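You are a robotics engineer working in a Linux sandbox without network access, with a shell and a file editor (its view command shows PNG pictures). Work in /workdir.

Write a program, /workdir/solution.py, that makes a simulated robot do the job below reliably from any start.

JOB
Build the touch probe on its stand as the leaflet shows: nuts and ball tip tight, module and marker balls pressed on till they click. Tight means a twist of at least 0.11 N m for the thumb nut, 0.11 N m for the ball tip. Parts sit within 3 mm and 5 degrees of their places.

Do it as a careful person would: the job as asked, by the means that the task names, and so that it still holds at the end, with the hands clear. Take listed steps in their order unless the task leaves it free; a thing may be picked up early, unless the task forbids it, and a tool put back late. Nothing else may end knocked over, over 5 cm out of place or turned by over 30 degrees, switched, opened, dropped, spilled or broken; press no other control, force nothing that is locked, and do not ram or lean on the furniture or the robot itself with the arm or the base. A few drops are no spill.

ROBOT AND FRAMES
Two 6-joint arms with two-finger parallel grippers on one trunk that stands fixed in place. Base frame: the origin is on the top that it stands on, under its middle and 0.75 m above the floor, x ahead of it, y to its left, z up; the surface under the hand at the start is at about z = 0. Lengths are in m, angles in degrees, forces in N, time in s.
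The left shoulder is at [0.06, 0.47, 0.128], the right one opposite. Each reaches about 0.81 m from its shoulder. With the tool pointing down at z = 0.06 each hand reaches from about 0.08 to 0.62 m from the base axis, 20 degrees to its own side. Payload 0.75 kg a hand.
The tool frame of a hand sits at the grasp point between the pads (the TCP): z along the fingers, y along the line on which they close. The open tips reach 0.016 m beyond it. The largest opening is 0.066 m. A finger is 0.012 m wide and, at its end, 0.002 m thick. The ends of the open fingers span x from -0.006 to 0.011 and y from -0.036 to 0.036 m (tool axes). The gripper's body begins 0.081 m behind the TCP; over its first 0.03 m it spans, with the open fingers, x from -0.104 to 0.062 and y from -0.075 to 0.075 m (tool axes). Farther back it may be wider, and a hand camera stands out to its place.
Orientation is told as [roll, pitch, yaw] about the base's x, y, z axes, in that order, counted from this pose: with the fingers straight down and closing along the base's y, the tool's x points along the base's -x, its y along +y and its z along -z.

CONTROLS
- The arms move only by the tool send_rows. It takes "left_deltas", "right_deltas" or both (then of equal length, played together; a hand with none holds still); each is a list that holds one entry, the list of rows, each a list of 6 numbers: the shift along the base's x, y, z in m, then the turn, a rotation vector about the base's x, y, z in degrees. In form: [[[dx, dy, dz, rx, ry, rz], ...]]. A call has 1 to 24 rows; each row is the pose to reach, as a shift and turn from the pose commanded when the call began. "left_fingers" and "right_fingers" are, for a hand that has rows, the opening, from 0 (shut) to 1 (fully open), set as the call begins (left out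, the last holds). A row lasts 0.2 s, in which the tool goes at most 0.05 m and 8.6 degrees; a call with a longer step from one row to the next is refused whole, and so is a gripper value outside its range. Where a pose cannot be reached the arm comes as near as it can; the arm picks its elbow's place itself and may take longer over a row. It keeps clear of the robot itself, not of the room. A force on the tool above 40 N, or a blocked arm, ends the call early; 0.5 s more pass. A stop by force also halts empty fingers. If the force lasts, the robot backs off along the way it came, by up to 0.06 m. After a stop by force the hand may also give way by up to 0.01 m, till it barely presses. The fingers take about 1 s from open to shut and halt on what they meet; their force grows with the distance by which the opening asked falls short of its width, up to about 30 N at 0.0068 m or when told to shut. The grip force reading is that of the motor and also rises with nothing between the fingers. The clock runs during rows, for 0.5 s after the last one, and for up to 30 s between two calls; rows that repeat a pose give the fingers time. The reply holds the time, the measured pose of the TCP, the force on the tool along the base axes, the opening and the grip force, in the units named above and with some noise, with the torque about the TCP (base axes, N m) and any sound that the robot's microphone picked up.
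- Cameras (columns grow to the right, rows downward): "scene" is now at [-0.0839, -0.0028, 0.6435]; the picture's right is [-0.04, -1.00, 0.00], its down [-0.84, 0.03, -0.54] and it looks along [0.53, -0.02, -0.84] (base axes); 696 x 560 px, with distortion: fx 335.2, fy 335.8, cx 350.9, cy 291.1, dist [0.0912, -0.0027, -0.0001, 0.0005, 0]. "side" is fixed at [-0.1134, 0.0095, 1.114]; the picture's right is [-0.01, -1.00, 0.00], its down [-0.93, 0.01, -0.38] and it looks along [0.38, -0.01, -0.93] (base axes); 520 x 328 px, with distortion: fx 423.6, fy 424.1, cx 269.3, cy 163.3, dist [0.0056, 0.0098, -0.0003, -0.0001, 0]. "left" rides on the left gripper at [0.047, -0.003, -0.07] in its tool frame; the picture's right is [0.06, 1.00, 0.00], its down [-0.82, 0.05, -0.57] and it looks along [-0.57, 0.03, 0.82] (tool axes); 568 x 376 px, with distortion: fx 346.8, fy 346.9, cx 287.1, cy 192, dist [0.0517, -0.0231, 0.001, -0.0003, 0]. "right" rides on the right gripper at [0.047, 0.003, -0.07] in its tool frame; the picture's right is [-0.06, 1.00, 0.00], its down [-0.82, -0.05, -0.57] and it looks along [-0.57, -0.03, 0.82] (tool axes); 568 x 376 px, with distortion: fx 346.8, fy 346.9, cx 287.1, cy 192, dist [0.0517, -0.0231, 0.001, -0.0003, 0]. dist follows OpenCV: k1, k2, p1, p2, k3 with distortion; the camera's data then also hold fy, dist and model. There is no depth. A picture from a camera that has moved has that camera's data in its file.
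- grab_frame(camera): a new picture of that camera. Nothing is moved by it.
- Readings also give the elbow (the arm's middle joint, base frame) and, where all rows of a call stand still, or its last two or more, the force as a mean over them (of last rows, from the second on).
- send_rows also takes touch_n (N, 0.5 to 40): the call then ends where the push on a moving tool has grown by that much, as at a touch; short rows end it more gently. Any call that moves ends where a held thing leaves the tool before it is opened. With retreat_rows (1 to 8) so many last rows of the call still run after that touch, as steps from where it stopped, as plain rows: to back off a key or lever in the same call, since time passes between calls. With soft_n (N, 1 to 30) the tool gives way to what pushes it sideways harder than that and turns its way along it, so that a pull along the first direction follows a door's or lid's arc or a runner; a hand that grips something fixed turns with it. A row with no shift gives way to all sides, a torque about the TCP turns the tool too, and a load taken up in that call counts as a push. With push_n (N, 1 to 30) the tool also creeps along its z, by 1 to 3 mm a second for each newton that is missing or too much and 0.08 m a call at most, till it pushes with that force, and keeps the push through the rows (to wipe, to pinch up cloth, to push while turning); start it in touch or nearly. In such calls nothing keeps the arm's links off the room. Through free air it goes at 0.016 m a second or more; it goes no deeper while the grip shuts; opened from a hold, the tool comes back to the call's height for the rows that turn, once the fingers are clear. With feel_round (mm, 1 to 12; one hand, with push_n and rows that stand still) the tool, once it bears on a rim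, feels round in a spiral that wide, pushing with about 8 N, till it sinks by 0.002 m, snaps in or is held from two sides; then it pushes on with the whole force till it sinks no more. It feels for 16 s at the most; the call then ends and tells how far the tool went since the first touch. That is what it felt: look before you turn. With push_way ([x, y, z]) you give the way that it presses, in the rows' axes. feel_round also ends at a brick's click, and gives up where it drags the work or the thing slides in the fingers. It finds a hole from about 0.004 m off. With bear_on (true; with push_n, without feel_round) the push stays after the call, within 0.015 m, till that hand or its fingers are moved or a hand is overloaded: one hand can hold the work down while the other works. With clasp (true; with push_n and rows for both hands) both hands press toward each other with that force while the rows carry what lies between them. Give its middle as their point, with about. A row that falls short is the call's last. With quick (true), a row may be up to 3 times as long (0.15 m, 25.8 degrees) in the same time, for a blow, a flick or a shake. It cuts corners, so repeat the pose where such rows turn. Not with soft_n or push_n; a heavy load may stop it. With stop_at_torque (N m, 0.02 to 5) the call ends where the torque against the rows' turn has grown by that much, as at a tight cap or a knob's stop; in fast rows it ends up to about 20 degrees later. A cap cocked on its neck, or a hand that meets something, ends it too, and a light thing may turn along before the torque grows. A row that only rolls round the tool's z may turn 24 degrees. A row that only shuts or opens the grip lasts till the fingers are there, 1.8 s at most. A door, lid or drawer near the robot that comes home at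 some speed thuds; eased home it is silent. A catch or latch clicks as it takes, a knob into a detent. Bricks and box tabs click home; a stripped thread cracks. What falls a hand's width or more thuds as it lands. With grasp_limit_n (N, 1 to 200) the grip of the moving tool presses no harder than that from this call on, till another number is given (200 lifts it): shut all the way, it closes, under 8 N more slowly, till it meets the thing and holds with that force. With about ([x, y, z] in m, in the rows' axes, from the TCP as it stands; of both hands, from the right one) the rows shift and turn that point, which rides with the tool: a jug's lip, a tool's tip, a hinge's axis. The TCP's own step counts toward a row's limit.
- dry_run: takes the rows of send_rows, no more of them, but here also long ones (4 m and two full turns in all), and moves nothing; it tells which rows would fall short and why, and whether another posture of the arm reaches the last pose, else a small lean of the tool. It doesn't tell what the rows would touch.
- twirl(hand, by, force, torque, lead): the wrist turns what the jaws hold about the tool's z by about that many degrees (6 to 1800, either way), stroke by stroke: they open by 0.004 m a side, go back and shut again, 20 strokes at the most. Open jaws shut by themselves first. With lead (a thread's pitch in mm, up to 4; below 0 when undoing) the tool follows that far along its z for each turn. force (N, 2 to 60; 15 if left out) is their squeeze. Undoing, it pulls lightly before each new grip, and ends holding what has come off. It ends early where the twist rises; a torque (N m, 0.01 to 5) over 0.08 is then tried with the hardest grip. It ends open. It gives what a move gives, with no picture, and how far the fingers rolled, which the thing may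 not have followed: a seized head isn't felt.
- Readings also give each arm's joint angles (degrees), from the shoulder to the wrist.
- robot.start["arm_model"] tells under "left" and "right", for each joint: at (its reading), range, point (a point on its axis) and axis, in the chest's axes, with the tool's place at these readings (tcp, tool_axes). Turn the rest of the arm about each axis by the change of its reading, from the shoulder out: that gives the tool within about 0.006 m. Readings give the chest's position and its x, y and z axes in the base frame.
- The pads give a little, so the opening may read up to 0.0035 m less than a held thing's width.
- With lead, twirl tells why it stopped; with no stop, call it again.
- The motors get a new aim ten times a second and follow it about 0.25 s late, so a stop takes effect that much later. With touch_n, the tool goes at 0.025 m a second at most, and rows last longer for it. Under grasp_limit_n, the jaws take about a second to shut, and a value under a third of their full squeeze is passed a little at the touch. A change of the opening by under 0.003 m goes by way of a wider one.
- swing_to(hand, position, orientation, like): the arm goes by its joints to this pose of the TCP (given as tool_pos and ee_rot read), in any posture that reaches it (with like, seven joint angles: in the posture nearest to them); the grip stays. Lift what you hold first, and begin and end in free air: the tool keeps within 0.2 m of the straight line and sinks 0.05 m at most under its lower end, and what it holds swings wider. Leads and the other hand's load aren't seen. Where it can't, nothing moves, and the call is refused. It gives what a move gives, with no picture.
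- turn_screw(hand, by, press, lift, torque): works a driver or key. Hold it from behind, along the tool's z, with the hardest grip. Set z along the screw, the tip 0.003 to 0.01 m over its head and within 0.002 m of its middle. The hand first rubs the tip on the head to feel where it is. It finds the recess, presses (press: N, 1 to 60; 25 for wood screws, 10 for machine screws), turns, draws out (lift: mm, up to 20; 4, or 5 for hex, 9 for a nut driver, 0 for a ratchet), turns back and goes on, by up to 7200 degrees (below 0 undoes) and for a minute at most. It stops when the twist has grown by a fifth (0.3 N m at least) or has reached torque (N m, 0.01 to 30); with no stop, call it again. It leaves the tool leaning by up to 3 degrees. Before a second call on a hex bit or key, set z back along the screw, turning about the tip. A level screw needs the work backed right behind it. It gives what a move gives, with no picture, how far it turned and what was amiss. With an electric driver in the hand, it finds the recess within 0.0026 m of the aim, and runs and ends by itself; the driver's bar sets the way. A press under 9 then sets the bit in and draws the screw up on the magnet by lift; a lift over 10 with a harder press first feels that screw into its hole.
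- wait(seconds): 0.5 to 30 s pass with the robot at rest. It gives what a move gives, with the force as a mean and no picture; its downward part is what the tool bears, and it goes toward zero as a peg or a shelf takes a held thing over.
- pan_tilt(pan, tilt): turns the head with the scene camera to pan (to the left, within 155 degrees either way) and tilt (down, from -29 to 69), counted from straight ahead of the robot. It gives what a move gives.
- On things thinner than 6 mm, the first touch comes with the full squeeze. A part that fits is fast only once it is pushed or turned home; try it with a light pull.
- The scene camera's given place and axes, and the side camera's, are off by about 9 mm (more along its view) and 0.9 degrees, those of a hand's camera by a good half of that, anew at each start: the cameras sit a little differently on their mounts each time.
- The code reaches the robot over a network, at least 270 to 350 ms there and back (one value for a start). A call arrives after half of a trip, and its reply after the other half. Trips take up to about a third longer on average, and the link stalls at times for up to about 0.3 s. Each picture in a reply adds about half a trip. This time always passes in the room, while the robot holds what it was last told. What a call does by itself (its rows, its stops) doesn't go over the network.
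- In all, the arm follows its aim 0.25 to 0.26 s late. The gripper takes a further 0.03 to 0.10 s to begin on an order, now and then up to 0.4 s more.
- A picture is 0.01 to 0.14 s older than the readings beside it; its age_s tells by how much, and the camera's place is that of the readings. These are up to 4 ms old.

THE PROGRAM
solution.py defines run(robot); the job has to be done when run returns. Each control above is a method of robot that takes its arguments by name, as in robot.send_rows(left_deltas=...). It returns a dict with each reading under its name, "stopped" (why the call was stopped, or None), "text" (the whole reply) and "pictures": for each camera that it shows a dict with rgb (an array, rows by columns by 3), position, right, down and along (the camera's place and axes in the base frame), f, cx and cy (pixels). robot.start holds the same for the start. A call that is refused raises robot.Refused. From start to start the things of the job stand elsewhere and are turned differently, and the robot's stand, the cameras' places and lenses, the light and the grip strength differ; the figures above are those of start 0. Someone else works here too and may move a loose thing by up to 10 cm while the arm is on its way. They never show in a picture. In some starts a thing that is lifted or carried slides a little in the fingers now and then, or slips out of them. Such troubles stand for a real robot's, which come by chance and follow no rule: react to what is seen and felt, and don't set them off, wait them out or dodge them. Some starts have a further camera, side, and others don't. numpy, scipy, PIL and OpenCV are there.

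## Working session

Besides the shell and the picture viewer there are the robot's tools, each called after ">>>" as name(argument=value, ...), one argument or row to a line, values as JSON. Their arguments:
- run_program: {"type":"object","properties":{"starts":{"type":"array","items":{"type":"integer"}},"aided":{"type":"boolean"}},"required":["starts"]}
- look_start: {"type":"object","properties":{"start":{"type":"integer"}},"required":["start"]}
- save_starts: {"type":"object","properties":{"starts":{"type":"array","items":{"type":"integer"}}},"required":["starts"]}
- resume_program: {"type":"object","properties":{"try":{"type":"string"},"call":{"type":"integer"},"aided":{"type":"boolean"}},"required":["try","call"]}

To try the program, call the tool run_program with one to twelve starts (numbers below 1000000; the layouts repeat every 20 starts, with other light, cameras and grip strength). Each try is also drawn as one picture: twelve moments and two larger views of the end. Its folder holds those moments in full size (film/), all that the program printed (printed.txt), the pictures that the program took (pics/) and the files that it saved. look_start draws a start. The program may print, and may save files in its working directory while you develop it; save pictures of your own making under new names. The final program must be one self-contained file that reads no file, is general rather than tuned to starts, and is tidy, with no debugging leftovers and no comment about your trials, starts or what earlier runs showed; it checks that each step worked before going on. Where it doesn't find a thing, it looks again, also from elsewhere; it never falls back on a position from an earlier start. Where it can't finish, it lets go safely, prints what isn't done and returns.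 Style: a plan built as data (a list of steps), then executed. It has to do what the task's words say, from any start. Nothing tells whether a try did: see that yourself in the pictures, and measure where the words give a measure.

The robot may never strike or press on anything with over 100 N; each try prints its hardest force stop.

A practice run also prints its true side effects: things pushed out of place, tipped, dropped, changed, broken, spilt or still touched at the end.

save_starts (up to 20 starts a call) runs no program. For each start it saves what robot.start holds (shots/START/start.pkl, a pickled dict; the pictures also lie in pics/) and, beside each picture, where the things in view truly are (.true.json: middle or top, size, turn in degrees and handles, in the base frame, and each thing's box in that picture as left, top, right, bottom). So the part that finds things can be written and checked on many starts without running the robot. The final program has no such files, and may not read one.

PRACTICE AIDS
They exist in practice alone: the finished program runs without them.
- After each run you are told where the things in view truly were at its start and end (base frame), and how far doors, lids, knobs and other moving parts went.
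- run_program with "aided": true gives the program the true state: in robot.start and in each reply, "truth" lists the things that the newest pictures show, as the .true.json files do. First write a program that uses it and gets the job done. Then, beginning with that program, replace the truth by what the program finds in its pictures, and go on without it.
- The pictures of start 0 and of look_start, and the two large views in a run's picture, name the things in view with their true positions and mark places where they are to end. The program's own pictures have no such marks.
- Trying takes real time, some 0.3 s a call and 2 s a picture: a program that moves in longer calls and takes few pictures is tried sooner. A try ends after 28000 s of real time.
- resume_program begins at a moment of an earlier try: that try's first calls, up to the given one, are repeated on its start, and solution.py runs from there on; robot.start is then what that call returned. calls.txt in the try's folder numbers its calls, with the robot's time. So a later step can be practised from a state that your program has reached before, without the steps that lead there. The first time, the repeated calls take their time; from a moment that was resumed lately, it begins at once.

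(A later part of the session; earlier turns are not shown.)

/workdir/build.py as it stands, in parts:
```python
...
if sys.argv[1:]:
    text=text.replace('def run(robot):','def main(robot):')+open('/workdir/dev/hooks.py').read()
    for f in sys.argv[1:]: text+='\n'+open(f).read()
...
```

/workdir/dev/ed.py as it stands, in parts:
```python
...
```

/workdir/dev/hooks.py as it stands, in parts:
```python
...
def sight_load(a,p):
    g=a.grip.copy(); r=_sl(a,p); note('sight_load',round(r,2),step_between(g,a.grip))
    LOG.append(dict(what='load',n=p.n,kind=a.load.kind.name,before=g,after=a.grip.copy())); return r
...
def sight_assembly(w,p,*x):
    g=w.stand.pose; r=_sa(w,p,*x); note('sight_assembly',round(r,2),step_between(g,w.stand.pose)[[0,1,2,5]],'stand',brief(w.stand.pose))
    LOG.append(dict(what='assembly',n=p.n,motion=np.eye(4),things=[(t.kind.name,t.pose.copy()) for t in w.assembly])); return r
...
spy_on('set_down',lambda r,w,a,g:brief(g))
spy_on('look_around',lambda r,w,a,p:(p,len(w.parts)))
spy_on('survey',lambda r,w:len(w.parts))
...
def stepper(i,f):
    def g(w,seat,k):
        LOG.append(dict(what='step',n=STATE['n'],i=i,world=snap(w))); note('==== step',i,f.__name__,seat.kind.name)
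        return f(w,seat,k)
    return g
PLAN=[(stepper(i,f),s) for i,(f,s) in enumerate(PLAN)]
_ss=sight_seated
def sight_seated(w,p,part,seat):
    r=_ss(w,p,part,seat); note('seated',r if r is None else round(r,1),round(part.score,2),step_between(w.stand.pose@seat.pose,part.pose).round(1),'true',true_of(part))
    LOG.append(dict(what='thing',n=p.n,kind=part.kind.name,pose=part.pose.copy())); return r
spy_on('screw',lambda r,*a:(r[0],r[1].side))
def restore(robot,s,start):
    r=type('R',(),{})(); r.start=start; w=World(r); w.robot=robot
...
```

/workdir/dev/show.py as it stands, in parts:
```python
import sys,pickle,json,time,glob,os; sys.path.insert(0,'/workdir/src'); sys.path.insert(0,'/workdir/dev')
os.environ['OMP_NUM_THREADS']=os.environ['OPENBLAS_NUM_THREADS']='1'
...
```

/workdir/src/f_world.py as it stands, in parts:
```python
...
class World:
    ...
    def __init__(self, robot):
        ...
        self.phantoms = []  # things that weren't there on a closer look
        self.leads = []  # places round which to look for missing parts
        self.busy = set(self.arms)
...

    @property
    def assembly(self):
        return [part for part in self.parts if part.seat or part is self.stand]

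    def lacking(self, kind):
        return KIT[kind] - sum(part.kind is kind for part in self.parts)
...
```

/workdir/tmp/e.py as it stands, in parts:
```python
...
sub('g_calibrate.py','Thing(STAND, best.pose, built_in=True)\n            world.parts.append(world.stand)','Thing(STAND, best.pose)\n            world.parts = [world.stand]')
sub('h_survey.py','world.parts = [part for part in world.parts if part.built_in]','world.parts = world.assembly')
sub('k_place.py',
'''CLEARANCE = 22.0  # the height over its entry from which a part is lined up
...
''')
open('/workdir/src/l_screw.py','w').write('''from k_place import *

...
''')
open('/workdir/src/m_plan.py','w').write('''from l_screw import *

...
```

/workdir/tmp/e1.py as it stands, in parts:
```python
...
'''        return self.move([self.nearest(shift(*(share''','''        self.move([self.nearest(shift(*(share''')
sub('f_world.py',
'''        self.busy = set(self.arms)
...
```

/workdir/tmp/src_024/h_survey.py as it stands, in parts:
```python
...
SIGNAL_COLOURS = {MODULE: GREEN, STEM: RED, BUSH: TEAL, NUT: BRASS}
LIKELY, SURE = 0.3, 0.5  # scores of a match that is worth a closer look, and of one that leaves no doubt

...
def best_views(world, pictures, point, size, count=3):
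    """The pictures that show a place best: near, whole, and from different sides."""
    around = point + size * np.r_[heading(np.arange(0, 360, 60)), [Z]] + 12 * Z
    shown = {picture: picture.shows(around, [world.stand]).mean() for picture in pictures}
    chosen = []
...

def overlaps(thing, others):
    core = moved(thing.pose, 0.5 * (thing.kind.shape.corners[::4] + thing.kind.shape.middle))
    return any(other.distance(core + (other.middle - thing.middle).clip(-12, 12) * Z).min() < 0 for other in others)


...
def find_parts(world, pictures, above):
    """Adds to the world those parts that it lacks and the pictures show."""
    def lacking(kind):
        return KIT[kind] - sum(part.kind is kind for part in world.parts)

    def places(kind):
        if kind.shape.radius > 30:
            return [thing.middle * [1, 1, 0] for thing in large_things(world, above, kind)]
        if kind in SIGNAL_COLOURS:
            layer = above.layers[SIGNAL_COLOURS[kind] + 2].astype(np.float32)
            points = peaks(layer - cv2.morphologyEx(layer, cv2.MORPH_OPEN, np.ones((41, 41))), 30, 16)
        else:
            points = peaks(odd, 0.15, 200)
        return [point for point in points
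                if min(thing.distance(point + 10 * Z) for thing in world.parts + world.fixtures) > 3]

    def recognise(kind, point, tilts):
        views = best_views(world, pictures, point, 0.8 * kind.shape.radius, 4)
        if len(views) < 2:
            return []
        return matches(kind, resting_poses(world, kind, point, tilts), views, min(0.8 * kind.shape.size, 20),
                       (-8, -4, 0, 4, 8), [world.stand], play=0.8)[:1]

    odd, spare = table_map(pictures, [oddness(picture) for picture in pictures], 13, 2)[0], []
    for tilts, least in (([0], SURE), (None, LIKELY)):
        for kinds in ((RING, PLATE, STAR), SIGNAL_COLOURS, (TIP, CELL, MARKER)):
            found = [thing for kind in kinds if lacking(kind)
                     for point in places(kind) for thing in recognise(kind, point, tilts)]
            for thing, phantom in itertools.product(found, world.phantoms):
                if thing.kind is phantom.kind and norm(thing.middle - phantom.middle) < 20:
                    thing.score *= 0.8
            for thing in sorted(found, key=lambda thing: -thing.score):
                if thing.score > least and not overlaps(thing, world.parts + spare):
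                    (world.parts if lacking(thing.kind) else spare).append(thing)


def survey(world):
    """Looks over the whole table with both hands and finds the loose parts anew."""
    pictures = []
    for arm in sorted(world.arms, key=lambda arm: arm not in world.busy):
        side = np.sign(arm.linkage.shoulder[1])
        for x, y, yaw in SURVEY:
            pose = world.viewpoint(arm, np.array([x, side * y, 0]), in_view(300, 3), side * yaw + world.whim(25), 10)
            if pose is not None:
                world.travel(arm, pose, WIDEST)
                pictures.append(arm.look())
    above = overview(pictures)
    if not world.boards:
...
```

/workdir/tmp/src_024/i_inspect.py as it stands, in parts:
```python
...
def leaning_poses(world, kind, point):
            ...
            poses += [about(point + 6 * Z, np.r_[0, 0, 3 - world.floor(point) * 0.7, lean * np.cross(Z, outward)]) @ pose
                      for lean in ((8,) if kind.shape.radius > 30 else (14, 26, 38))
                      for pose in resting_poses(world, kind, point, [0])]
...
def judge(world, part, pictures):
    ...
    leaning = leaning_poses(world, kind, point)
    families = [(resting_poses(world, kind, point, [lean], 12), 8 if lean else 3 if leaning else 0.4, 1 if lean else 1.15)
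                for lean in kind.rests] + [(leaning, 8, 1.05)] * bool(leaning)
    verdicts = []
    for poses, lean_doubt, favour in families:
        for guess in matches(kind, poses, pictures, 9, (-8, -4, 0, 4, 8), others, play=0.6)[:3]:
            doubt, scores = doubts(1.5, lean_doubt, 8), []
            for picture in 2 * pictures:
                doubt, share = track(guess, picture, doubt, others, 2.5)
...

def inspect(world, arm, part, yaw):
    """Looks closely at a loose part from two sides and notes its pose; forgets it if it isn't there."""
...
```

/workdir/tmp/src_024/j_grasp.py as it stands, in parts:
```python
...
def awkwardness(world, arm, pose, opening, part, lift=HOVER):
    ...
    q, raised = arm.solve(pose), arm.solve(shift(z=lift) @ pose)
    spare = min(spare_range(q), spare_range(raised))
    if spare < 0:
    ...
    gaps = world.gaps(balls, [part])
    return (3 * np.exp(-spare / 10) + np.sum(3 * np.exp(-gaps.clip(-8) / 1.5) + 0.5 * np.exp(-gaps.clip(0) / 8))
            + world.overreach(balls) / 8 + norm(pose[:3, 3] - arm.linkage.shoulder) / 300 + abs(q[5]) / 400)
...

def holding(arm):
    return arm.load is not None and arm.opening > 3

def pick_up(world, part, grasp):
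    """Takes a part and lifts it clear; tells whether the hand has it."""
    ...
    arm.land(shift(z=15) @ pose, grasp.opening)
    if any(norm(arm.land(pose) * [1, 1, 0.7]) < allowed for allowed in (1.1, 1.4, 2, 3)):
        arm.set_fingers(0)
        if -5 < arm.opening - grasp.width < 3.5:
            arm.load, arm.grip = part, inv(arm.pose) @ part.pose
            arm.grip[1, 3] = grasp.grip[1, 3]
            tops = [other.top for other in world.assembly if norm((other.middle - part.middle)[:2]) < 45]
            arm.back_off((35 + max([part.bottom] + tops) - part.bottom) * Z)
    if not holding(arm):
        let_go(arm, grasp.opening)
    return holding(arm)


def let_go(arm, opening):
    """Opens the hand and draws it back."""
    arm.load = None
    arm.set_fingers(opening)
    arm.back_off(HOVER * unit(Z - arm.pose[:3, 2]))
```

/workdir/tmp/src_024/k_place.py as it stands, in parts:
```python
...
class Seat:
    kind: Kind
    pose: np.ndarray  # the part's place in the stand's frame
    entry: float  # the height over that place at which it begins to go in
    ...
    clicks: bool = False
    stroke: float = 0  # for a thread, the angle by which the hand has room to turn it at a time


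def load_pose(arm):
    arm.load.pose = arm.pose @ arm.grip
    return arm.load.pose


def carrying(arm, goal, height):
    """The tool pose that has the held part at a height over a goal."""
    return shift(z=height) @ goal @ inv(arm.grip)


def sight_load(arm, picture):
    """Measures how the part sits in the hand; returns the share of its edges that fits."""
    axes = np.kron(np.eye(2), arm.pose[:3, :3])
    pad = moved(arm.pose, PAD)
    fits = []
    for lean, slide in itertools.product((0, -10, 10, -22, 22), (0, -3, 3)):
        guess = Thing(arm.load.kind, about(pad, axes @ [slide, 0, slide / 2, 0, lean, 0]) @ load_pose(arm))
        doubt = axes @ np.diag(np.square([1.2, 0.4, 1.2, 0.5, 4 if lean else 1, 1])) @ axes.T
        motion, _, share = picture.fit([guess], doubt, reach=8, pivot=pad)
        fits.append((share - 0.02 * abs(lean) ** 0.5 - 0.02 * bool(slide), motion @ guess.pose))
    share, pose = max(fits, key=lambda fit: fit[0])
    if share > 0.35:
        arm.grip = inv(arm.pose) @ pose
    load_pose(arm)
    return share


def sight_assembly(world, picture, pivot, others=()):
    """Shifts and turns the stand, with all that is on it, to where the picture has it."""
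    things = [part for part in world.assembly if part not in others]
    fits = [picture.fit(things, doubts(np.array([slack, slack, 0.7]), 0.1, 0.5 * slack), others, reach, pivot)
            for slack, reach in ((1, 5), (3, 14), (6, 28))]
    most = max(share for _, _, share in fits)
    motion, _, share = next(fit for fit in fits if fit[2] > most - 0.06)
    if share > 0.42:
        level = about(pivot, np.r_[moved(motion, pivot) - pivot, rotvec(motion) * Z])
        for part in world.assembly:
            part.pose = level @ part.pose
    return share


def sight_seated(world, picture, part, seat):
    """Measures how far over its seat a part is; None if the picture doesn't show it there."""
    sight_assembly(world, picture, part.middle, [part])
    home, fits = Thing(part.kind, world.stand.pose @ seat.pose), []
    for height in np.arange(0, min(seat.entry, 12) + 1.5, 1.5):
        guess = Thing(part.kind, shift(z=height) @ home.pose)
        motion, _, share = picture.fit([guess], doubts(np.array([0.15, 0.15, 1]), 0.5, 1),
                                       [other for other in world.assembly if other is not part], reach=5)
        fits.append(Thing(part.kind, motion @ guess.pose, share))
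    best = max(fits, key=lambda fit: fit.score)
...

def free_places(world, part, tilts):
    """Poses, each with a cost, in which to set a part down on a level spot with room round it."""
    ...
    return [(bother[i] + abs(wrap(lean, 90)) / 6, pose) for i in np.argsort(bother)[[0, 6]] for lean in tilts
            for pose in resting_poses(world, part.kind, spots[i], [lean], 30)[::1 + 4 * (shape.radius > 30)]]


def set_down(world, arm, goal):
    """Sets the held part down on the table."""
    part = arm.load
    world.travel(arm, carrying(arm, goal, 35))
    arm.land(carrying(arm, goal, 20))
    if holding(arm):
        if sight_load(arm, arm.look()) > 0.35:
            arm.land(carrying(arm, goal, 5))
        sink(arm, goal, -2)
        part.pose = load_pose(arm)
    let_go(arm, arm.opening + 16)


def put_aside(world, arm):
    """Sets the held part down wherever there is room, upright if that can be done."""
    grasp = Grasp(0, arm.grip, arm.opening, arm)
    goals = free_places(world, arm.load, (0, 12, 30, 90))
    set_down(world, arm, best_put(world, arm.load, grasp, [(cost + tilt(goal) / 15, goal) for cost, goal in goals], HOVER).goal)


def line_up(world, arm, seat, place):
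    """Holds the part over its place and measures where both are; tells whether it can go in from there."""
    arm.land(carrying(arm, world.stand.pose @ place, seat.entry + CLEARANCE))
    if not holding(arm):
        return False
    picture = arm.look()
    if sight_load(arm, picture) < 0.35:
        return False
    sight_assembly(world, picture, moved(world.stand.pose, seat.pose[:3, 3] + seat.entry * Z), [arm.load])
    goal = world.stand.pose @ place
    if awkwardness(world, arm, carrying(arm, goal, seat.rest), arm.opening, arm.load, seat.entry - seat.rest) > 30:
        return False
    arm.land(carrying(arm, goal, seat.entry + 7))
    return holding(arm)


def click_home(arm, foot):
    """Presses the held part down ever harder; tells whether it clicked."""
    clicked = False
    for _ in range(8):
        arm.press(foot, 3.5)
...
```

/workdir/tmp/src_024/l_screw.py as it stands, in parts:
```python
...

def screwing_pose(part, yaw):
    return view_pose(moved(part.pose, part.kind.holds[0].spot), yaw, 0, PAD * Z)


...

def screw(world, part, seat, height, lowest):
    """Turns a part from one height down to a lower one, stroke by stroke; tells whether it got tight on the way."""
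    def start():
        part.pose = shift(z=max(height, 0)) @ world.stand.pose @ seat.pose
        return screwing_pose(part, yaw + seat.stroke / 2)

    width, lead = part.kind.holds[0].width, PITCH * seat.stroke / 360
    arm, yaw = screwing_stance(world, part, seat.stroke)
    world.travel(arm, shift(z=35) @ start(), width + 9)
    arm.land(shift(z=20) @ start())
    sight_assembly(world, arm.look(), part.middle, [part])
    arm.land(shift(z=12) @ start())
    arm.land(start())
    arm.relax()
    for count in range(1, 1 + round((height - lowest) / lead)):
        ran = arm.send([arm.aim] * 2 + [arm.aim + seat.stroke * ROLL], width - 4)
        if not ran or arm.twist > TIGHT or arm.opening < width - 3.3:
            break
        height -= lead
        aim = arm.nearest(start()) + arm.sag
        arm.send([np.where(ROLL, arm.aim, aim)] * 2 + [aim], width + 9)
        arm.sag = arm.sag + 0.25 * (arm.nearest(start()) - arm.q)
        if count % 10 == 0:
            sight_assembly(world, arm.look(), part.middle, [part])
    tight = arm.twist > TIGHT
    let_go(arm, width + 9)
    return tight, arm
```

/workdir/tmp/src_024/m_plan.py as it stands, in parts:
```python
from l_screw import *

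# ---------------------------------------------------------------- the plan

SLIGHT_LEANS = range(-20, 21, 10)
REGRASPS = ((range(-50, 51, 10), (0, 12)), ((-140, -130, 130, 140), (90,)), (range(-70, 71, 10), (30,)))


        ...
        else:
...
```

```bash
cd /workdir && cat > tmp/e2.py <<'E'
import sys; sys.path.insert(0,'/workdir/dev')
from ed import sub
sub('h_survey.py',
'''LIKELY, SURE =''','''ASKEW = (30, 60, 120, 150)  # tilts of a part that has fallen against something
LIKELY, SURE =''',
'picture.shows(around, [world.stand]).mean()','picture.shows(around, world.assembly).mean()',
'''    around = point + size * np.r_[heading(np.arange(0, 360, 60)), [Z]] + 12 * Z
''','''    around = point + size * np.r_[heading(np.arange(0, 360, 60)), [Z]] + (world.floor(point) + 8) * Z
''',
'''    return any(other.distance(core + (other.middle - thing.middle).clip(-12, 12) * Z).min() < 0 for other in others)
''','''    return any(other.distance(core + (other.middle - thing.middle).clip(-slack, slack) * Z).min() < 0 for other in others)
''',
'def overlaps(thing, others):\n','def overlaps(thing, others, slack=12):\n    """Whether a thing takes up the room of another, give or take some slack in height."""\n',
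('''    def lacking(kind):''','''def survey'''),'''    def places(kind):
        if kind.bulky:
            return [thing.middle * [1, 1, 0] for thing in large_things(world, above, kind)]
        if kind in SIGNAL_COLOURS:
            layer = above.layers[SIGNAL_COLOURS[kind] + 2].astype(np.float32)
            points = peaks(layer - cv2.morphologyEx(layer, cv2.MORPH_OPEN, np.ones((41, 41))), 30, 16)
        else:
            points = peaks(odd, 0.15, 200)
        return [point for point in points
                if min(thing.distance(point + 10 * Z) for thing in world.parts + world.fixtures) > 3]

    def on_stand(kind):
        """Places on the stand and close beside it, where a part may have fallen."""
        across = np.arange(-6, 7) * 2 * reach(kind)
        grid = np.array(list(itertools.product(across, across, [0])))
        return moved(world.stand.pose, grid[norm(grid) < 80 + kind.shape.size]) if kind in world.fallen else []

    def reach(kind):
        return min(0.8 * kind.shape.size, 20)

    def recognise(kind, point, tilts, step=20):
        views = best_views(world, pictures, point, 0.8 * kind.shape.radius, 4)
        if len(views) < 2:
            return []
        return matches(kind, resting_poses(world, kind, point, tilts, step), views, reach(kind),
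                       (-8, -4, 0, 4, 8), world.assembly, play=0.8)[:1]

    odd, spare = table_map(pictures, [oddness(picture) for picture in pictures], 13, 2)[0], []
    for tilts, least in (([0], SURE), (None, LIKELY)):
        for kinds in ((RING, PLATE, STAR), SIGNAL_COLOURS, (TIP, CELL, MARKER)):
            found = []
            for kind in filter(world.lacking, kinds):
                found += [thing for point in places(kind) for thing in recognise(kind, point, tilts)]
                found += [thing for point in on_stand(kind) for thing in recognise(kind, point, tilts or kind.rests + ASKEW, 30)]
            for thing, phantom in itertools.product(found, world.phantoms):
                if thing.kind is phantom.kind and norm(thing.middle - phantom.middle) < 20:
                    thing.score *= 0.8
            for thing in sorted(found, key=lambda thing: -thing.score):
                if thing.score > least and not overlaps(thing, world.loose + spare) and not overlaps(thing, world.assembly, 0):
                    (world.parts if world.lacking(thing.kind) else spare).append(thing)


''',
('''            pose = world.viewpoint(arm, np.array([x''','''    above = overview'''),'''            pictures += world.look_at(arm, np.array([x, side * y, 0]), 300, side * yaw + world.whim(25), 10)
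''')
sub('f_world.py',
'''    def lacking(self''','''    @property
    def loose(self):
        return [part for part in self.parts if part not in self.assembly]

    def lacking(self''',
'''        self.leads = []''','''        self.fallen = set()  # the kinds of which a part has been out of the hand where it wasn't meant to be
        self.leads = []''')
sub('i_inspect.py',
'(8,) if kind.shape.radius > 30 else','(8,) if kind.bulky else',
('''    families = [(resting''','''        for guess in'''),'''    families = [(resting_poses(world, kind, point, [lean], 12), 8 if lean else 3 if leaning else 0.4, 1 if lean else 1.15)
                for lean in kind.rests] + [(leaning, 8, 1.05)] * bool(leaning)
    if kind in world.fallen:
        families += [(resting_poses(world, kind, point, (15,) + ASKEW, 30), 10, 1), ([part.pose], 10, 1.05)]
    verdicts = []
    for poses, lean_doubt, favour in families:
''',
('def inspect(',None),'''def close_view(world, arm, part, yaw, lean):
    screens = [other for other in world.parts if 9 < other.distance(part.middle) < 100]
    return world.viewpoint(arm, part.middle, 135 + 2 * part.kind.shape.size, yaw + world.whim(10), lean, screens)


def inspect(world, arm, part, yaw):
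    """Looks closely at a loose part from two sides and notes its pose; forgets it if it isn't there."""
    pictures = []
    for turned in (70, 0, -70, 140):
        pose = close_view(world, arm, part, yaw + turned, 0) if len(pictures) < 2 else None
        if pose is not None and all(angle_between(moved(pose, CAMERA) - part.middle, picture.eye - part.middle) > 20
                                    for picture in pictures):
            pictures.append(world.look_from(arm, pose))
    verdict = judge(world, part, pictures) if pictures else part
    if verdict.score < LIKELY + 0.05:
        world.lose(part)
        world.phantoms.append(part)
        return False
    part.pose, part.score = verdict.pose, verdict.score
    return True


def look_around(world, point):
    """Looks for missing parts round a point, with both hands if it is near the stand."""
    near_stand = norm((point - world.stand.middle)[:2]) < 100
    pictures = []
    for arm in sorted(world.arms, key=lambda arm: arm not in world.busy) if near_stand else [world.nearest_arm(point)]:
        for turned in (60, 0, -60) if near_stand else (100, 35, -35, -100):
            yaw = bearing(point - arm.linkage.shoulder) + turned + world.whim(15)
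            pictures += world.look_at(arm, point * [1, 1, 0], 320, yaw, 10)
    if pictures:
        find_parts(world, pictures, overview(pictures))


def search(world, kind):
    """Looks for a missing part where it was last seen, or else all over the table."""
    if world.leads:
        look_around(world, world.leads.pop())
    else:
        survey(world)
        world.leads = [world.stand.middle] * bool(world.lacking(kind))
''')
sub('j_grasp.py',
'min(spare_range(q), spare_range(raised))','min(arm.linkage.leeway(q), arm.linkage.leeway(raised))',
'np.sum(3 * np.exp(-gaps','np.sum(4 * np.exp(-gaps',
('def holding(','def pick_up'),'',
('''    if any(norm(arm.land(pose)''','''def let_go'''),'''    if any(norm(arm.land(pose) * [1, 1, 0.7]) < allowed for allowed in (1.1, 1.4, 2, 3)):
        arm.set_fingers(0)
        width = arm.opening
        if -5 < width - grasp.width < 3.5:
            arm.load, arm.grip = part, inv(arm.pose) @ part.pose
            arm.grip[1, 3] = grasp.grip[1, 3]
            tops = [other.top for other in world.assembly if norm((other.middle - part.middle)[:2]) < 45]
            arm.back_off((35 + max([part.bottom] + tops) - part.bottom) * Z)
            if arm.opening > min(width, grasp.width) - 3:
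                return True
            sink(arm, part.pose, 0, stride=5)
    let_go(arm, grasp.opening)
    return False


''',
'def pick_up','''def load_pose(arm):
    arm.load.pose = arm.pose @ arm.grip
    return arm.load.pose


def height_over(arm, goal):
    return moved(load_pose(arm), arm.load.kind.shape.middle)[2] - moved(goal, arm.load.kind.shape.middle)[2]


def sink(arm, goal, height, stride=15):
    """Lowers the held part till it is at a height over its goal or bears on something; returns its height."""
    for _ in range(16):
        above = height_over(arm, goal)
        if above < height or arm.push > TOUCH:
            break
        arm.lower(np.clip(0.8 * (above - height) - 4, 2.2, stride))
    return height_over(arm, goal)


def pick_up''')
sub('k_place.py',
('''    pose: np.ndarray  # the part's''','''    entry:'''),'''    host: Kind  # the part that bears it
    pose: np.ndarray  # its place in the host's frame
''',
('def load_pose','def carrying'),'',
('def sight_load','def free_places'),'''def sight_load(arm, picture):
    """Measures how the part sits in the hand; tells whether it showed."""
    axes = np.kron(np.eye(2), arm.pose[:3, :3])
    pad, fits = moved(arm.pose, PAD), []
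    for guesses in (itertools.product((0, -10, 10, -22, 22), (0, -3, 3), [0]),
                    itertools.product((0, -15, 15, -32, 32, -50, 50), [0], (0, 5, 10, 16, 23))):
        for lean, slide, drop in guesses:
            slid = shift(z=-drop) @ about(pad, axes @ [slide, 0, slide / 2, 0, lean, 0]) @ load_pose(arm)
            doubt = axes @ np.diag(np.square([1.2, 0.4, 1.2, 0.5, 4 if lean else 1, 1])) @ axes.T
            motion, _, share = picture.fit([Thing(arm.load.kind, slid)], doubt, reach=8, pivot=pad)
            fits.append((share - 0.02 * (abs(lean) ** 0.5 + bool(slide) + drop ** 0.5), motion @ slid))
        share, pose = max(fits, key=lambda fit: fit[0])
        if share > SURE:
            break
    if share > LIKELY:
        arm.grip = inv(arm.pose) @ pose
    load_pose(arm)
    arm.load.score = share
    return share > LIKELY


def sight_assembly(world, picture, seat, part):
    """Moves the stand with all that is on it, and then a seat's host, to where the picture has them."""
    pivot, host = world.place(seat, seat.entry)[:3, 3], world.host(seat)
    things = [other for other in world.assembly if other is not part]
    fits = [picture.fit(things, doubts(np.array([slack, slack, 0.7]), 0.1, 0.5 * slack), [part], reach, pivot)
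            for slack, reach in ((1, 5), (3, 14), (6, 28))]
    most = max(share for _, _, share in fits)
    motion, _, world.stand.score = next(fit for fit in fits if fit[2] > most - 0.06)
    if world.stand.score < LIKELY:
        return False
    for thing in things:
        thing.pose = motion @ thing.pose
    if host is not world.stand:
        play, _, share = picture.fit([host], doubts(np.array([0.4, 0.4, 0.02]), 0.6 if host.kind is PLATE else 0.02, 0.8),
                                     things + [part], 6, host.pose[:3, 3])
        host.pose = play @ host.pose if share > LIKELY else host.pose
    level = about(pivot, np.r_[(moved(motion, pivot) - pivot) * [1, 1, 0.5], rotvec(motion) * Z])
    for thing in things:
        thing.pose = level @ inv(motion) @ thing.pose
    return True


def in_place(world, part, seat):
    """Whether a part is in its seat, or on the thread that leads there."""
    home = Thing(part.kind, world.place(seat))
    askew = min(norm(rotvec(inv(home.pose @ turned) @ part.pose)) for turned in symmetries(part.kind))
    offset = part.middle - home.middle
    return norm(offset[:2]) < 2.5 and offset[2] < 2.2 + seat.rest * bool(seat.stroke) and askew < 13


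def sight_seated(world, arm, part, seat):
    """Looks at a part from the side; tells whether it is in its place."""
    pose = close_view(world, arm, part, arm.yaw, -10 if part.kind.bulky else -20)
    picture = arm.look() if pose is None else world.look_from(arm, pose)
    sight_assembly(world, picture, seat, part)
    fits = []
    for height in np.arange(0, min(seat.entry, 12) + 1.5, 1.5):
        guess = Thing(part.kind, world.place(seat, height))
        motion, _, share = picture.fit([guess], doubts(np.array([0.2, 0.2, 1]), 0.5, 1),
                                       [other for other in world.assembly if other is not part], reach=5)
        fits.append((share, motion @ guess.pose))
    part.score, part.pose = max(fits, key=lambda fit: fit[0])
    return part.score > 0.4 and in_place(world, part, seat)


''',
'[::1 + 4 * (shape.radius > 30)]','[::1 + 4 * part.kind.bulky]',
('def set_down',None),'''def set_down(world, arm, goal):
    """Sets the held part down on the table."""
    world.travel(arm, carrying(arm, goal, 50))
    arm.land(carrying(arm, goal, 35))
    if sight_load(arm, arm.look()) and awkwardness(world, arm, carrying(arm, goal, 0), arm.opening, arm.load) < 30:
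        arm.land(carrying(arm, goal, 5))
    sink(arm, goal, -2, stride=6)
    let_go(arm, arm.opening + 16)


def put_aside(world, arm):
    """Sets the held part down wherever there is room, upright if that can be done."""
    goals = [(cost + tilt(goal) / 15, goal) for cost, goal in free_places(world, arm.load, (0, 12, 30, 60, 90))]
    set_down(world, arm, best_put(world, arm.load, Grasp(0, arm.grip, arm.opening, arm), goals, HOVER).goal)


def look_past(world, arm, seat):
    """Sights the assembly from beside it, as the held part hides it from above."""
    def outlook(offset):
        shown = [picture.trace(Thing(part.kind, shift(*-offset) @ part.pose), [arm.load]).weights.sum()
                 for part in (world.stand, world.host(seat))]
        return shown[0] * shown[1] / (20 + awkwardness(world, arm, shift(*offset) @ start, arm.opening, arm.load, 0))

    picture, start = arm.look(), arm.pose
    load_pose(arm)
    offsets = [distance * way for distance in (60, 90, 120) for way in heading(np.arange(0, 360, 30))]
    world.travel(arm, shift(*max(offsets, key=outlook)) @ start)
    picture = arm.look()
    load_pose(arm)
    seen = sight_assembly(world, picture, seat, arm.load)
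    world.travel(arm, start)
    return seen


def line_up(world, arm, seat, turned):
    """Holds the part over its place and measures where both are; tells whether it can go in from there."""
    def over(height):
        return carrying(arm, world.place(seat) @ turned, height)

    part = arm.load
    if part.kind.bulky:
        arm.land(over(seat.entry + CLEARANCE + 10))
        if not look_past(world, arm, seat):
            return False
    arm.land(over(seat.entry + CLEARANCE))
    picture = arm.look()
    if not (sight_load(arm, picture) and (part.kind.bulky or sight_assembly(world, picture, seat, part))):
        return False
    if awkwardness(world, arm, over(seat.lowest), arm.opening, part, seat.entry - seat.lowest) > 20:
        return False
    arm.land(over(seat.entry + 7))
    return True


def click_home(arm, foot):
    """Presses the held part down ever harder; tells whether it clicked."""
    clicked = False
    for _ in range(8):
        arm.press(foot, 3.5)
        clicked = any(sound in str(arm.reply.get("heard")) for sound in ("snap", "click"))
        if clicked or arm.push > 23:
            break
    arm.relax()
    return clicked


def insert(world, arm, seat, turned):
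    """Lowers the held part into its place, in some tries; tells whether it went in."""
    world.travel(arm, carrying(arm, world.place(seat) @ turned, seat.entry + CLEARANCE + 12))
    inside = max(seat.entry - 4, (seat.entry + seat.rest) / 2 + 0.7)
    for attempt in range(9):
        if (attempt % 3 == 0 or seat.clicks) and not line_up(world, arm, seat, turned):
            return False
        goal = shift(*(0.6 * heading(137.5 * attempt) * max(attempt - 1, 0) ** 0.5)) @ world.place(seat) @ turned
        arm.land(carrying(arm, goal, seat.entry - 4), free=False)
        if sink(arm, goal, inside - 2) < inside + 1.5 * seat.clicks:
            sink(arm, goal, seat.rest - 3)
            if not seat.clicks or click_home(arm, arm.grip[:3, 3]):
                return True
    return False
''',
'''has room to turn it at a time
''','''has room to turn it at a time

    @property
    def lowest(self):
        """The height at which the hand lets go of the part."""
        return 0 if self.clicks else self.rest
''',
'offset[2] < 2.2 + seat.rest * bool(seat.stroke)','offset[2] < seat.lowest + 2.2')
sub('l_screw.py',
('TIGHT =','\n\ndef screwing_pose'),'''TIGHT = 0.14  # newton metres: the twist that is asked for, and some to spare
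SNUG = 0.15  # the height over its seat down to which a part is run before any is tightened
''',
('def screw(',None),'''def screw(world, part, seat, height, lowest):
    """Turns a part from one height down to a lower one, stroke by stroke.

    Tells whether it is then seen to have come down, and whether it got tight.
    """
    def start():
        part.pose = world.place(seat, max(height, 0))
        return screwing_pose(part, yaw + seat.stroke / 2)

    width, lead, tight = part.kind.holds[0].width, PITCH * seat.stroke / 360, False
    arm, yaw = screwing_stance(world, part, seat.stroke)
    world.travel(arm, shift(z=35) @ start(), width + 9)
    arm.land(shift(z=20) @ start())
    sight_assembly(world, arm.look(), seat, part)
    arm.land(shift(z=12) @ start())
    arm.land(start())
    arm.relax()
    for count in range(1, 1 + round((height - lowest) / lead)):
        pace, squeeze = (20, 4) if height > SNUG + 0.4 else (5, 9)
        rows = np.linspace(arm.aim, arm.aim + seat.stroke * ROLL, 1 + round(seat.stroke / pace))
        if not arm.send([arm.aim, *rows], width - squeeze, stop_at_torque=TIGHT):
            tight = "left the tool" not in arm.reply["stopped"] and squeeze > 4
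        if tight or arm.opening < width - 4.5:
            break
        height -= lead
        aim = arm.nearest(start()) + arm.sag
        arm.send([np.where(ROLL, arm.aim, aim)] * 2 + [aim], width + 9)
        arm.sag = arm.sag + 0.25 * (arm.nearest(start()) - arm.q)
        if count % 10 == 0:
            sight_assembly(world, arm.look(), seat, part)
    let_go(arm, width + 9)
    return sight_seated(world, arm, part, seat) and part.pose[2, 3] < world.place(seat, 2.2)[2, 3], tight
''')
open('/workdir/src/m_plan.py','w').write('''from l_screw import *

# ---------------------------------------------------------------- the plan

SLIGHT_LEANS = range(-20, 21, 10)
REGRASPS = ((range(-50, 51, 10), (0, 12)), ((-140, -130, 130, 140), (90,)), (range(-70, 71, 10), (30,)))
ATTEMPTS = 16


def make_handy(world, arm, part):
    """Puts a part down elsewhere, or turned, where it will be easier to take."""
    for leans, tilts in REGRASPS:
        grasp = plan_grasp(world, [arm], part, leans, free_places(world, part, tilts), HOVER)
        if grasp.arm:
            if pick_up(world, part, grasp):
                set_down(world, arm, grasp.goal)
            return


def bring(world, part, seat, attempt):
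    """Takes a loose part to its seat; tells whether it is seen there."""
    goals, lift = [(0, world.place(seat, seat.lowest))], seat.entry - seat.lowest + CLEARANCE + 8
    grasp = plan_grasp(world, world.arms, part, SLIGHT_LEANS, goals, lift)
    arm = grasp.arm or world.nearest_arm(part.middle)
    yaw = bearing(-(part.pose @ inv(grasp.grip))[:3, 0] if grasp.arm else part.middle - arm.linkage.shoulder)
    if not inspect(world, arm, part, yaw):
        return False
    if in_place(world, part, seat):
        return True
    grasp = plan_grasp(world, [arm], part, SLIGHT_LEANS, goals, lift)
    if grasp.cost > min(14 + 2 * attempt, 26):
        make_handy(world, arm, part)
        return False
    if not (pick_up(world, part, grasp) and insert(world, arm, seat, inv(goals[0][1]) @ grasp.goal)):
        return False
    let_go(arm, grasp.width + 8)
    if sight_seated(world, arm, part, seat):
        return True
    world.fallen.add(part.kind)
    return False


def build_in(world, seat, attempt):
    if world.lacking(seat.kind):
        search(world, seat.kind)
        return False
    part = max((part for part in world.loose if part.kind is seat.kind),
               key=lambda part: part.score + max(1 - norm(part.middle - world.place(seat)[:3, 3]) / 100, 0) * 3)
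    if not bring(world, part, seat, attempt):
        return False
    if seat.stroke:
        height = (part.pose - world.place(seat))[2, 3]
        down, _ = screw(world, part, seat, seat.rest if height > seat.rest - 2 else height, SNUG)
        if not down:
            return False
    part.pose, part.seat = world.place(seat), seat
    return True


def tighten(world, seat, attempt):
    part = next(part for part in world.parts if part.seat is seat)
    down, tight = screw(world, part, seat, SNUG, -2)
    part.pose = world.place(seat)
    return down and tight or attempt > 0


NUTS = [Seat(NUT, STAND, shift(*stud[:2], 74), 10.2, 6.5, stroke=60) for stud in STUDS]
BALL_TIP = Seat(TIP, STAR, shift(z=8), 11, 4.4, stroke=100)
PLAN = [(build_in, Seat(MODULE, STAND, shift(z=30.3), 5.7, 3.3, clicks=True)),
        (build_in, Seat(RING, STAND, shift(z=36), 48)),
        *[(build_in, Seat(CELL, RING, shift(*pocket[:2], 7), 5)) for pocket in POCKETS],
        (build_in, Seat(PLATE, STAND, shift(z=57), 27)),
        *[(build_in, Seat(BUSH, STAND, shift(*stud[:2], 64), 20)) for stud in STUDS],
        *[(build_in, nut) for nut in NUTS],
        *[(tighten, nut) for nut in 2 * NUTS],
        (build_in, Seat(STEM, PLATE, shift(z=19), 63)),
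        (build_in, Seat(STAR, STEM, shift(z=55) @ spun(2, 60), 8)),
        (build_in, BALL_TIP),
        (tighten, BALL_TIP),
        *[(build_in, Seat(MARKER, STAR, shift(*pin[:2], 8), 6, 3, clicks=True)) for pin in PINS]]


def free_hands(world):
    """Puts down what a hand still holds after a mishap, and notes what it has lost."""
    for arm in world.arms:
        if arm.load:
            world.fallen.add(arm.load.kind)
            load_pose(arm)
        if arm.holding:
            tops = [other.top for other in world.assembly if norm((other.middle - arm.load.middle)[:2]) < 60]
            arm.back_off((20 + max([arm.load.bottom] + tops) - arm.load.bottom) * Z)
            put_aside(world, arm)
        elif arm.load:
            world.lose(arm.load)
            let_go(arm, 30)


def succeeds(world, action, seat, attempt):
    try:
        free_hands(world)
        return action(world, seat, attempt)
    except (Mishap, world.robot.Refused):
        return False


def run(robot):
    world = World(robot)
    for arm in world.arms:
        world.park(arm)
    if find_stand(world) and calibrate(world):
        carry_out(world, PLAN)


def carry_out(world, plan):
    for action, seat in plan:
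        if not any(succeeds(world, action, seat, attempt) for attempt in range(ATTEMPTS)):
            print("not done:", seat.kind.name)
            break
    for arm in world.busy:
        world.park(arm)
''')
sub('/workdir/dev/hooks.py',
"r=_sl(a,p); note('sight_load',round(r,2),","r=_sl(a,p); note('sight_load',round(a.load.score,2),",
"g=w.stand.pose; r=_sa(w,p,*x); note('sight_assembly',round(r,2),step_between(g,w.stand.pose)[[0,1,2,5]],'stand',brief(w.stand.pose))",
"g=w.stand.pose; h=inv(g)@w.host(x[0]).pose; r=_sa(w,p,*x); h2=inv(w.stand.pose)@w.host(x[0]).pose; note('sight_assembly',round(w.stand.score,2),step_between(g,w.stand.pose)[[0,1,2,5]],'stand',brief(w.stand.pose),'host',step_between(h,h2),'now',np.r_[h2[:2,3],rotvec(h2)])",
"spy_on('look_around',lambda r,w,a,p:","spy_on('look_around',lambda r,w,p:",
('_ss=sight_seated','def restore'),'''_ss=sight_seated
def sight_seated(w,a,part,seat):
    r=_ss(w,a,part,seat); s=step_between(w.place(seat),part.pose).round(1); note('seated',f"{s[2]}{'' if r else '!NO'}",round(part.score,2),s,'true',true_of(part))
    LOG.append(dict(what='thing',n=STATE['n'],kind=part.kind.name,pose=part.pose.copy())); return r
spy_on('screw',lambda r,*a:r)
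''',
'''        return f(w,seat,k)
''','''        try: return f(w,seat,k)
        except (Mishap,w.robot.Refused) as e:
            note('!','!'+type(e).__name__,str(e)[:150],[str(a.reply['stopped'])[25:70] for a in w.busy]); raise
''')
E
python tmp/e2.py && python build.py dev/m_none.py && grep -n "spare_range\|in_view\|holding(" src/*.py; python - <<'E'
import sys; sys.path.insert(0,'/workdir/dev')
from show import *
for run in ('024_start40','024_start49','024_start58','024_start43'):
    d=load(run); w=d['w']
    steps=[l for l in d['log'] if l['what']=='step']
    K=dict(KINDS,**{k.name:k for k in PEGS})
    s=steps[1]['world']; w.parts=[Thing(K[n],p,sc) for n,p,sc,b in s['parts']]; w.stand=w.parts[0]
    w.boards=[Thing(K[n],p) for n,p in s['boards']]; w.fixtures+=[Thing(K[n],p) for n,p in s['extra']]
    out=[]
    for f,seat in PLAN:
        if f is build_in:
            part=[p for p in w.loose if p.kind is seat.kind][0]
            g=plan_grasp(w,w.arms,part,SLIGHT_LEANS,[(0,w.place(seat,seat.lowest))],seat.entry-seat.lowest+30)
            if g.arm:
                put=g.goal@inv(g.grip); gap=w.gaps(g.arm.balls(g.arm.solve(put),g.width+6),[part]).min()
                out.append(f"{seat.kind.name.split()[-1]} {g.arm.side[0]}{180-tilt(g.grip):.0f} c{g.cost:.1f} put{awkwardness(w,g.arm,put,g.width,part,10):.1f} gap{gap:.1f}")
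            else: out.append(seat.kind.name+' inf')
            part.pose,part.seat=w.place(seat),seat
    print(run,' | '.join(out))
E
```

```text
1911 lines
src/e_arm.py:115:    def holding(self):
024_start40 module l0 c6.7 put2.5 gap1.7 | ring l0 c11.0 put3.8 gap-0.5 | cell r10 c9.5 put6.2 gap0.6 | cell r0 c6.3 put4.4 gap1.2 | cell r0 c7.9 put5.1 gap1.2 | plate l0 c4.0 put2.0 gap28.3 | bush r20 c8.0 put3.7 gap2.6 | bush r0 c5.9 put3.6 gap3.6 | bush r0 c5.8 put2.9 gap3.6 | nut r0 c4.6 put2.8 gap11.4 | nut r20 c6.1 put2.6 gap11.2 | nut r20 c6.7 put2.3 gap11.2 | stem r10 c4.4 put2.2 gap8.1 | star l0 c5.6 put2.6 gap8.3 | tip r10 c5.6 put2.6 gap9.0 | ball r20 c5.7 put2.4 gap9.1 | ball r0 c4.1 put2.3 gap9.6 | ball r20 c6.4 put2.0 gap7.7
024_start49 module r10 c6.5 put2.2 gap2.4 | ring l10 c12.6 put6.7 gap-0.5 | cell r10 c9.1 put6.0 gap0.6 | cell r0 c16.0 put4.3 gap1.2 | cell r0 c7.8 put5.0 gap1.2 | plate l20 c5.4 put2.2 gap28.9 | bush r0 c5.6 put3.3 gap3.6 | bush r0 c5.5 put3.3 gap3.6 | bush r0 c6.3 put2.8 gap3.6 | nut r0 c4.5 put2.4 gap10.1 | nut r0 c5.4 put2.4 gap10.1 | nut r20 c12.6 put2.2 gap11.2 | stem r0 c3.9 put2.2 gap8.1 | star r20 c9.5 put2.1 gap9.8 | tip r10 c5.8 put2.5 gap9.0 | ball r10 c5.5 put2.5 gap9.7 | ball r0 c3.8 put2.1 gap9.6 | ball r0 c4.3 put2.1 gap9.6
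024_start58 module l10 c6.7 put3.1 gap2.4 | ring l10 c12.3 put6.5 gap-0.5 | cell r0 c9.0 put5.5 gap1.2 | cell r0 c6.1 put4.3 gap1.2 | load cell inf | plate l20 c5.6 put2.2 gap28.9 | bush r0 c5.5 put3.4 gap3.6 | bush r20 c11.0 put3.7 gap2.6 | bush r0 c5.0 put2.8 gap3.6 | nut r0 c4.3 put2.5 gap10.1 | nut r20 c9.1 put2.4 gap11.2 | nut r20 c6.7 put2.2 gap11.2 | stem r10 c4.1 put2.1 gap8.1 | star l20 c11.5 put3.6 gap8.5 | tip r0 c4.5 put2.4 gap9.5 | ball r20 c5.5 put2.3 gap9.1 | ball r0 c4.4 put2.2 gap9.6 | ball r0 c3.8 put2.2 gap9.6
024_start43 module r10 c6.4 put2.2 gap2.4 | ring l10 c12.2 put5.3 gap-0.5 | cell r20 c17.3 put7.2 gap0.2 | cell r0 c8.3 put4.3 gap1.2 | load cell inf | plate l20 c5.2 put2.1 gap28.9 | bush r0 c6.0 put3.3 gap3.6 | bush r20 c18.0 put3.6 gap2.6 | bush r20 c9.9 put3.4 gap2.6 | nut r0 c4.3 put2.5 gap10.1 | nut r0 c4.2 put2.5 gap10.1 | nut r10 c5.0 put2.2 gap11.4 | stem r20 c5.4 put2.4 gap8.1 | star l20 c7.3 put3.3 gap8.8 | tip r0 c4.4 put2.4 gap9.5 | ball r10 c5.5 put2.6 gap9.7 | ball r20 c6.2 put1.9 gap7.7 | ball r0 c3.7 put2.1 gap9.6
```

```bash
cd /workdir && python - <<'E'
import sys; sys.path.insert(0,'/workdir/dev')
from ed import sub
sub('k_place.py','(moved(motion, pivot) - pivot) * [1, 1, 0.5]','moved(motion, pivot) - pivot')
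E
python build.py dev/m_none.py && python -m pyflakes solution.py 2>/dev/null | head
python - <<'E'
import ast,builtins,sys
src=open('/workdir/solution.py').read(); t=ast.parse(src)
defined=set(dir(builtins))
for n in ast.walk(t):
    if isinstance(n,(ast.FunctionDef,ast.ClassDef)): defined.add(n.name)
    elif isinstance(n,ast.Name) and isinstance(n.ctx,ast.Store): defined.add(n.id)
    elif isinstance(n,ast.arg): defined.add(n.arg)
    elif isinstance(n,ast.alias): defined.add((n.asname or n.name).split('.')[0])
    elif isinstance(n,ast.ExceptHandler): defined.add(n.name)
print({n.id for n in ast.walk(t) if isinstance(n,ast.Name)}-defined)
E
```

```text
1911 lines
set()
```

```bash
cd /workdir && python - <<'E'
import sys; sys.path.insert(0,'/workdir/dev')
from ed import sub
sub('/workdir/dev/hooks.py','def restore(','''_succeeds=succeeds
def succeeds(*a):
    try: return _succeeds(*a)
    except SystemError: raise
    except Exception as e:
        STATE['crashes']=STATE.get('crashes',0)+1; note('!','!CRASH',repr(e)[:100],traceback.extract_tb(e.__traceback__)[-1].name)
        if STATE['crashes']>2: raise
        traceback.print_exc(limit=-2,file=sys.stdout)
def restore(''')
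E
python build.py dev/m_none.py
```

```text
1919 lines
```

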